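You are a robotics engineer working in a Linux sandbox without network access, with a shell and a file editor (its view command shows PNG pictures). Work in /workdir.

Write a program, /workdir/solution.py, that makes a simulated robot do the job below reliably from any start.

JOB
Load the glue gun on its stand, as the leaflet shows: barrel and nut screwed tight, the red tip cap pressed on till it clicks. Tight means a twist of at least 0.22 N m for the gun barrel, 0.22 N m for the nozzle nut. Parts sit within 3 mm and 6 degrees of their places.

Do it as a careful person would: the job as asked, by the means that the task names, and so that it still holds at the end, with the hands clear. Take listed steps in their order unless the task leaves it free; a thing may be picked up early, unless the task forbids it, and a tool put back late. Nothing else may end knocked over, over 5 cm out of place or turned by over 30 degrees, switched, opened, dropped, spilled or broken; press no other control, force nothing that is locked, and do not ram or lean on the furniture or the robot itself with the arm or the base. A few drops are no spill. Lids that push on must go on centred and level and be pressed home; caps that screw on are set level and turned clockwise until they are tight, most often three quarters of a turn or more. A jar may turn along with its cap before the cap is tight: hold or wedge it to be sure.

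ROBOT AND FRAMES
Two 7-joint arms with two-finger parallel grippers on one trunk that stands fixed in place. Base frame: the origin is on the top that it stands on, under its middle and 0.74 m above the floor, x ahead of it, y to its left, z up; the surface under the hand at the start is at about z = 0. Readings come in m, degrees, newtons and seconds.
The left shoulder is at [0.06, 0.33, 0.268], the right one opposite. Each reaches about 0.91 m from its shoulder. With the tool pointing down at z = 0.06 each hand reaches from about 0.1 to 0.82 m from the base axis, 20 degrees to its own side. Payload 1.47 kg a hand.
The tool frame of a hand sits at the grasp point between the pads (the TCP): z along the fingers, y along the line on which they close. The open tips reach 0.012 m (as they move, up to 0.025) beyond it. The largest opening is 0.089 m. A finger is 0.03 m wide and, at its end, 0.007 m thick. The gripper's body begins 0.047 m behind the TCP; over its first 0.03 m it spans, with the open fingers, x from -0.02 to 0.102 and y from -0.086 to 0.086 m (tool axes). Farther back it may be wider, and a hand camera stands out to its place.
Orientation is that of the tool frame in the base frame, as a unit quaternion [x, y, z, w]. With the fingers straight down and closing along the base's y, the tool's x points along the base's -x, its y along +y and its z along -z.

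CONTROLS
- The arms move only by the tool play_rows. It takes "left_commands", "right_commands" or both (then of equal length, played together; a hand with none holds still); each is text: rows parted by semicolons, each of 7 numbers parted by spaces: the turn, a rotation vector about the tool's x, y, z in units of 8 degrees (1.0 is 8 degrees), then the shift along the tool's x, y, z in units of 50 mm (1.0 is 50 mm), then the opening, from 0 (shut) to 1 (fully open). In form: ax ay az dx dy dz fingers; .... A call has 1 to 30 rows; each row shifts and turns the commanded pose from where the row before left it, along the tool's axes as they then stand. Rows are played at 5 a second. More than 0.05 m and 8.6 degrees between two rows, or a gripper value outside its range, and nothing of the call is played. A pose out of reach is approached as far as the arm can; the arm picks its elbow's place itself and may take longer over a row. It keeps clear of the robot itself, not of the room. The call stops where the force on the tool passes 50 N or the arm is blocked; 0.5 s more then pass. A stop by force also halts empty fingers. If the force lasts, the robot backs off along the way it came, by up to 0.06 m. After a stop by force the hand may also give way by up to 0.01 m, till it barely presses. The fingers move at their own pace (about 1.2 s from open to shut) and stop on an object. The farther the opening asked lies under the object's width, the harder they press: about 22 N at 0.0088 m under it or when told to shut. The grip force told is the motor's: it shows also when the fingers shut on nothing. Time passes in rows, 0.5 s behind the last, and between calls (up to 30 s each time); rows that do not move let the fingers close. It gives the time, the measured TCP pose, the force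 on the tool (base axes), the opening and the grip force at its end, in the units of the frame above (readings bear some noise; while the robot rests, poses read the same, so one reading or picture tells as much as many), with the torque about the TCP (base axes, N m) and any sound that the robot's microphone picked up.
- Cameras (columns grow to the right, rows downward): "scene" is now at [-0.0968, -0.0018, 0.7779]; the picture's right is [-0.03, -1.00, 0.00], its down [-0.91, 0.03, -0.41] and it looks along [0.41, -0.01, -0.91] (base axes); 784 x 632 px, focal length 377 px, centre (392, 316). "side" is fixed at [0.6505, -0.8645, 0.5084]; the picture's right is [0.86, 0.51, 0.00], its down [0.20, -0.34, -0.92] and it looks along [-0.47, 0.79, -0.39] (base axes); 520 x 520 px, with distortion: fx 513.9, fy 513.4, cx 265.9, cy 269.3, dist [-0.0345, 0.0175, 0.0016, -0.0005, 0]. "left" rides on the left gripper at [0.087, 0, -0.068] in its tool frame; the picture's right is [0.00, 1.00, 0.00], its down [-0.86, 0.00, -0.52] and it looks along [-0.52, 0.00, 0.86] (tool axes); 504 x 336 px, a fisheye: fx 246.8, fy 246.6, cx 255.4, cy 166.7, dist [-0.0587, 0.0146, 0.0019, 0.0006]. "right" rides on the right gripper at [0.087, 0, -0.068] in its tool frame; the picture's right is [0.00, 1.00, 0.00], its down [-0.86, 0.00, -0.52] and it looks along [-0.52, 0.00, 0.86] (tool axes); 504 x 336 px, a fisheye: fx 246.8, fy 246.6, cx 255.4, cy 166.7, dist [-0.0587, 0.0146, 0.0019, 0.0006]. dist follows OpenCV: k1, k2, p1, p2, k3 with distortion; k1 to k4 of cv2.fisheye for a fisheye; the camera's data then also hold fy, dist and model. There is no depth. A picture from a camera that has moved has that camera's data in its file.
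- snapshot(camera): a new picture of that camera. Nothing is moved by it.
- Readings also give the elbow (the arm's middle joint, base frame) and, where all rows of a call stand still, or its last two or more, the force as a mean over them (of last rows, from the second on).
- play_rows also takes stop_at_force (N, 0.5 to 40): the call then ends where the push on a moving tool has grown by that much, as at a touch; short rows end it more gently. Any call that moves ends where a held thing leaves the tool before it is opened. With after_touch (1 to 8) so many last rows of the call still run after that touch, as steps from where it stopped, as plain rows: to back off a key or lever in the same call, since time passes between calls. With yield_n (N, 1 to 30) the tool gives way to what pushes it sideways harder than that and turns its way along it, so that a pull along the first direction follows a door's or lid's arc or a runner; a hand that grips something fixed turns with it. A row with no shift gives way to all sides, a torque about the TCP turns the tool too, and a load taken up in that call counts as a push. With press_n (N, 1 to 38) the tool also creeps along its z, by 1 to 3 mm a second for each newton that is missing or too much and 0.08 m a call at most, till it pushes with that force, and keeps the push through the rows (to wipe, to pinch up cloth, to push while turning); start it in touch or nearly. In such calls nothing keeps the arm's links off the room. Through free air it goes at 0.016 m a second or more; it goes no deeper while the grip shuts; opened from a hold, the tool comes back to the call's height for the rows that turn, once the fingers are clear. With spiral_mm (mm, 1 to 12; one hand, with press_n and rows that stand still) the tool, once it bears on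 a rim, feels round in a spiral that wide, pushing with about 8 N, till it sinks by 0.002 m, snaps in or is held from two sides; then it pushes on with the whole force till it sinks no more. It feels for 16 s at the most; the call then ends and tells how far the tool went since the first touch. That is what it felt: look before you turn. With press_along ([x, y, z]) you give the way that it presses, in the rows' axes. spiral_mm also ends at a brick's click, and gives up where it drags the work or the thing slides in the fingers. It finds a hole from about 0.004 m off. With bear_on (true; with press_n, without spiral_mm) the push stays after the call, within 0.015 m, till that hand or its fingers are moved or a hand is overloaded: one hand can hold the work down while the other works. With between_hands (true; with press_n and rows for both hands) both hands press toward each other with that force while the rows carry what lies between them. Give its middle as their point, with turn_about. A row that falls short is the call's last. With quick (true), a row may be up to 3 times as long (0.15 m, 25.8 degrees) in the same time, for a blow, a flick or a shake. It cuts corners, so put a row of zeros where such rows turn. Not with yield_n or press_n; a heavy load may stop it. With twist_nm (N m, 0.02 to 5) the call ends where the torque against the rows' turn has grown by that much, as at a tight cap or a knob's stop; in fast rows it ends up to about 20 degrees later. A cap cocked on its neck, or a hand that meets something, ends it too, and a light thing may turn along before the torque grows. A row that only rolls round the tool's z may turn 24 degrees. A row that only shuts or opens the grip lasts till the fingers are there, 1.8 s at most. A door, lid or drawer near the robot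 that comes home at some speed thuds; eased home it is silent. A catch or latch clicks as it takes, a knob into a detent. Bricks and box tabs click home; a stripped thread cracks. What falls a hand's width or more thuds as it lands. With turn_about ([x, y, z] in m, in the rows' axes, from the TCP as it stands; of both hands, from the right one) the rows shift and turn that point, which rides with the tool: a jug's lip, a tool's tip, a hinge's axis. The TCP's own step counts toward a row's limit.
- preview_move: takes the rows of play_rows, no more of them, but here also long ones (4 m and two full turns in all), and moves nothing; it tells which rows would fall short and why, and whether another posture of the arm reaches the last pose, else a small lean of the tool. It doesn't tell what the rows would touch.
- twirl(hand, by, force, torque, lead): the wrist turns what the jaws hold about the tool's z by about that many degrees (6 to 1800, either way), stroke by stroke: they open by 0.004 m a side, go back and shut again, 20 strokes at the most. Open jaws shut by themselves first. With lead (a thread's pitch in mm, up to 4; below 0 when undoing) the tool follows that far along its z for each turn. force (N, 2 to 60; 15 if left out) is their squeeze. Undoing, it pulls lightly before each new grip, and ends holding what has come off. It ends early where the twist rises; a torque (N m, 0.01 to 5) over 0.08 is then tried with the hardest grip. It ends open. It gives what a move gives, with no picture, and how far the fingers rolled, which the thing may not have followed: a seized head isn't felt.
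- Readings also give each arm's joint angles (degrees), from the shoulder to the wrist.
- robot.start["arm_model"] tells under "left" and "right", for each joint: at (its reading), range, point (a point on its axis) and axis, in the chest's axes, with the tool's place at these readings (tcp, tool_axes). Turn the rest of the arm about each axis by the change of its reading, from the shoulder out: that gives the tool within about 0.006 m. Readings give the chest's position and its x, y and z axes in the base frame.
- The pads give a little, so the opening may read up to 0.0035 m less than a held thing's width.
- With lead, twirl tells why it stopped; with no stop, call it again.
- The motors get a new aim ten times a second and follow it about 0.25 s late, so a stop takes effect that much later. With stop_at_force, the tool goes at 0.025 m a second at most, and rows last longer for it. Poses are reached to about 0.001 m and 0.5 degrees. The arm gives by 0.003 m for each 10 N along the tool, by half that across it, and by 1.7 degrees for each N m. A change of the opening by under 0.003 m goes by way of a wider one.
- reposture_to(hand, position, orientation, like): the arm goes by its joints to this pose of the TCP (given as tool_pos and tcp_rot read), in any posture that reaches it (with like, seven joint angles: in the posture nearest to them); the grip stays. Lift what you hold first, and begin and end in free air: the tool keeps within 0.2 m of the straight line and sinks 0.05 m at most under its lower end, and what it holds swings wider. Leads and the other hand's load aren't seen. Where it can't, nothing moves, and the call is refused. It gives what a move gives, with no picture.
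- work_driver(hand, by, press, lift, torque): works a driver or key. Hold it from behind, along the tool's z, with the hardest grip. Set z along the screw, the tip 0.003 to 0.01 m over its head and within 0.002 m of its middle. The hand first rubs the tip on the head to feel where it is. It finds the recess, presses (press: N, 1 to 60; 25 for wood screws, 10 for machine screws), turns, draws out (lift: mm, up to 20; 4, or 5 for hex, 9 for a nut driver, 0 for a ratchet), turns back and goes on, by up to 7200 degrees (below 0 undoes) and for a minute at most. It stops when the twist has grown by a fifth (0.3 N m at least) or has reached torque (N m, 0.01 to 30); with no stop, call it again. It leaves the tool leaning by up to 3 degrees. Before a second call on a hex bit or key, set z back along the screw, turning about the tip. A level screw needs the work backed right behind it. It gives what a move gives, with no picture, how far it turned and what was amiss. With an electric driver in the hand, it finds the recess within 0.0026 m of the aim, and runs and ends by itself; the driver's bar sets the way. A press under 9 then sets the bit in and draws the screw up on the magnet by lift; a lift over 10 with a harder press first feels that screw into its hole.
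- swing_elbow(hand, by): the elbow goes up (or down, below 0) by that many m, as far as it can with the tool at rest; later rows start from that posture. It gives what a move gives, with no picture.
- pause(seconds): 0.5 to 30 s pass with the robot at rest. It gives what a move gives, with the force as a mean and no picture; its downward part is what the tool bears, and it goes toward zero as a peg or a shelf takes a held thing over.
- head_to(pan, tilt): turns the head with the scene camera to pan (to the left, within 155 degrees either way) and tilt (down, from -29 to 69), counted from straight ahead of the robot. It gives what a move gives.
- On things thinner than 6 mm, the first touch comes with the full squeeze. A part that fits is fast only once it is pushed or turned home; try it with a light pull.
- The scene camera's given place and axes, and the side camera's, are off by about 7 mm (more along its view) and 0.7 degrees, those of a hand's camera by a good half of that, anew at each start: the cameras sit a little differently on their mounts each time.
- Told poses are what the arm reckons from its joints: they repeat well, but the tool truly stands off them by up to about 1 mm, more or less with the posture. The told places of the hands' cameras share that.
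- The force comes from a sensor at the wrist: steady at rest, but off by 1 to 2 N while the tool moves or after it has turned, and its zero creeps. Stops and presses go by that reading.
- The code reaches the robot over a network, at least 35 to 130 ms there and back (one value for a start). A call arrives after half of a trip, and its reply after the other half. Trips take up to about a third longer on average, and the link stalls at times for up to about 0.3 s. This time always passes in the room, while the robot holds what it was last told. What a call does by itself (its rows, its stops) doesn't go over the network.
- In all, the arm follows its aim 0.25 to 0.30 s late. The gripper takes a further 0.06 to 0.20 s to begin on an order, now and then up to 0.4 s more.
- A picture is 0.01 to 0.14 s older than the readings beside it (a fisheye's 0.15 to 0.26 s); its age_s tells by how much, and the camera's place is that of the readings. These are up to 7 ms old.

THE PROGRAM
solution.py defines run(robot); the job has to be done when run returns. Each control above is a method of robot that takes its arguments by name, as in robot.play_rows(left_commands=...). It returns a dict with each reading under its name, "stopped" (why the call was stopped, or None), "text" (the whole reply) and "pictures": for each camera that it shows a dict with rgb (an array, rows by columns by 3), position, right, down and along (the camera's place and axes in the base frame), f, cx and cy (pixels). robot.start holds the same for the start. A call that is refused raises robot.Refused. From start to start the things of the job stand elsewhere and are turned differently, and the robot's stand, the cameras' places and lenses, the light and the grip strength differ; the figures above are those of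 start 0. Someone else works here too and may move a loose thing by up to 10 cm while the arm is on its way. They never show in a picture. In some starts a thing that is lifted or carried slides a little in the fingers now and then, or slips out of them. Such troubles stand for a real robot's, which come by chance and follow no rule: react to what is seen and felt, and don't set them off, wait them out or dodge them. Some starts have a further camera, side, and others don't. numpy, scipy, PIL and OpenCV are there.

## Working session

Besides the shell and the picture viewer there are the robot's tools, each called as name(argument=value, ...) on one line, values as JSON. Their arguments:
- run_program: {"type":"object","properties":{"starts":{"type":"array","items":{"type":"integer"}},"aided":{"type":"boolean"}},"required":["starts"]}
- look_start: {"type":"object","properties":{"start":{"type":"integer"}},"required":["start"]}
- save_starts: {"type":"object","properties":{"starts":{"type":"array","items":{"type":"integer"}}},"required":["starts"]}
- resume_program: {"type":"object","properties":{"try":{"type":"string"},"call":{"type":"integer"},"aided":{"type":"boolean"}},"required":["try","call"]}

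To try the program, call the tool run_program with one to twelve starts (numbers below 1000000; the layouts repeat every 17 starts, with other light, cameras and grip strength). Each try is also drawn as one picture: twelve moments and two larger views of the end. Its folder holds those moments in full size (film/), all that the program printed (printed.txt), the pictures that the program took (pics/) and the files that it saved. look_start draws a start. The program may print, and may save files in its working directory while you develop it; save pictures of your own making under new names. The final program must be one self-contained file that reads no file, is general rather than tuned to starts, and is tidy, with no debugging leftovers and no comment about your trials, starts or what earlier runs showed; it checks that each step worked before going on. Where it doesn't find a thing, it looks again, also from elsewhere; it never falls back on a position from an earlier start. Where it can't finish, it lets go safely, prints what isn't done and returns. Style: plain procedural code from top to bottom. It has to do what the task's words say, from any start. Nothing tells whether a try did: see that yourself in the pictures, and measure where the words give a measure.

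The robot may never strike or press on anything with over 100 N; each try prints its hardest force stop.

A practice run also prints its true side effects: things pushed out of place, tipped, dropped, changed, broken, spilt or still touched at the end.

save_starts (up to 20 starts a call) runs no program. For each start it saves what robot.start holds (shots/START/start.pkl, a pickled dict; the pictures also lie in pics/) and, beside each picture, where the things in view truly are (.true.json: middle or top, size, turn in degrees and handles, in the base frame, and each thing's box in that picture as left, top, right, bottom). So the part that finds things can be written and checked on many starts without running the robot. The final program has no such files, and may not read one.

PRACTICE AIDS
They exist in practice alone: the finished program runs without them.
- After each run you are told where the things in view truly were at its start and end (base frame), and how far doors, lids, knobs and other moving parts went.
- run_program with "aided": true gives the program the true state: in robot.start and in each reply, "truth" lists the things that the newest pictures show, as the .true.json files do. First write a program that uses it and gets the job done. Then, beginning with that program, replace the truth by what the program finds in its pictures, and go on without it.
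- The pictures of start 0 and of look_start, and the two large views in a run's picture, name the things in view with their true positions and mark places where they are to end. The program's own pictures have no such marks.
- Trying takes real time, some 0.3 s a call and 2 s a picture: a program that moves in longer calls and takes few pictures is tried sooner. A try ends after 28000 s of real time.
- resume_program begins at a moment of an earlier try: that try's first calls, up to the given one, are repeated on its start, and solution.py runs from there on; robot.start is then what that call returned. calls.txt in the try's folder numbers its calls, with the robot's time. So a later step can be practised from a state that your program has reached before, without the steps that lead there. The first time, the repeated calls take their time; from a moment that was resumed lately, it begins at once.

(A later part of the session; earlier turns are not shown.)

View /workdir/runs/041_start349/film.png

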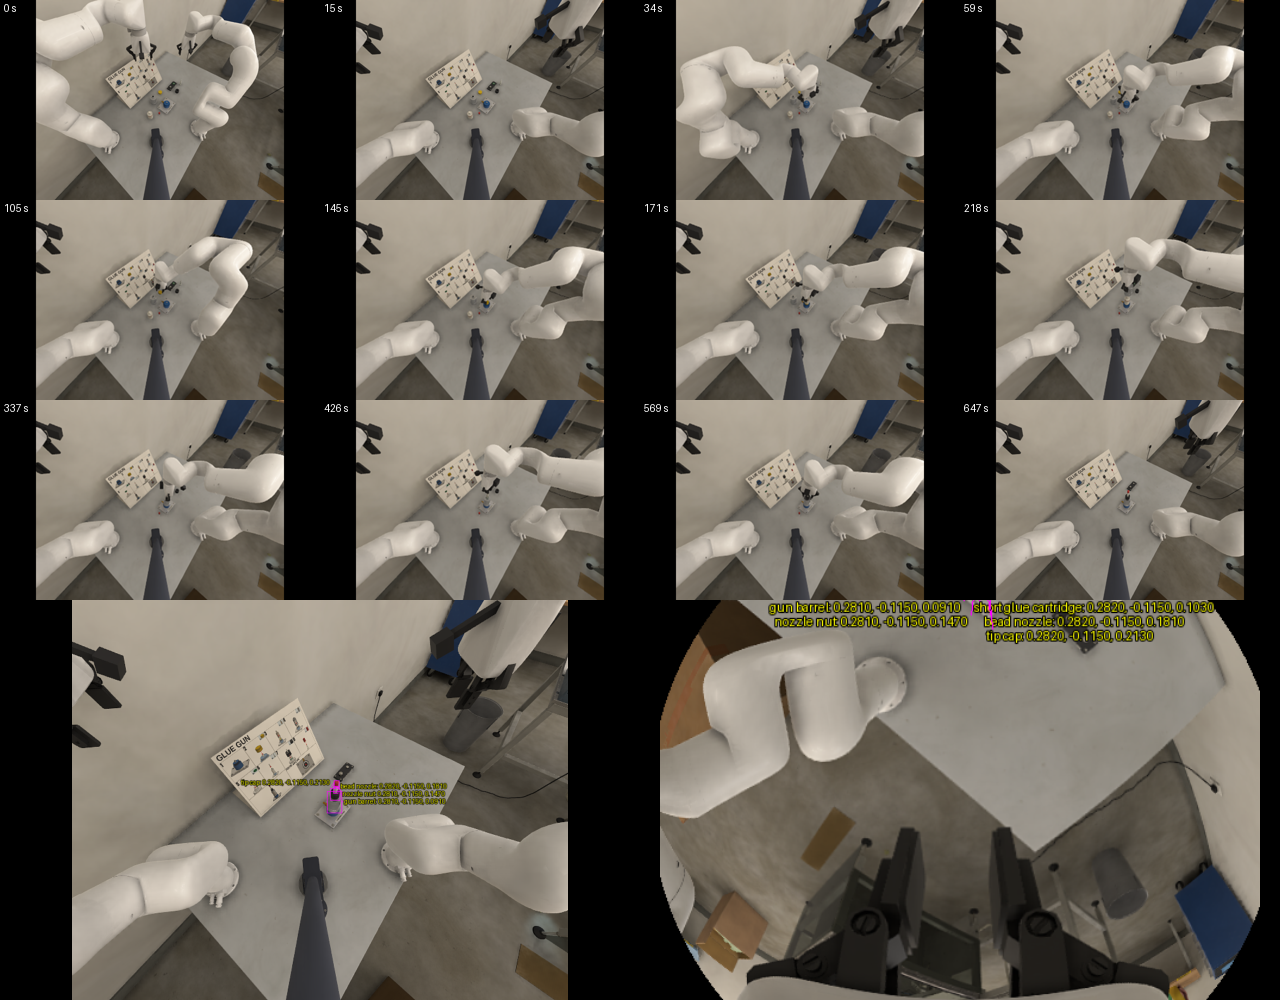

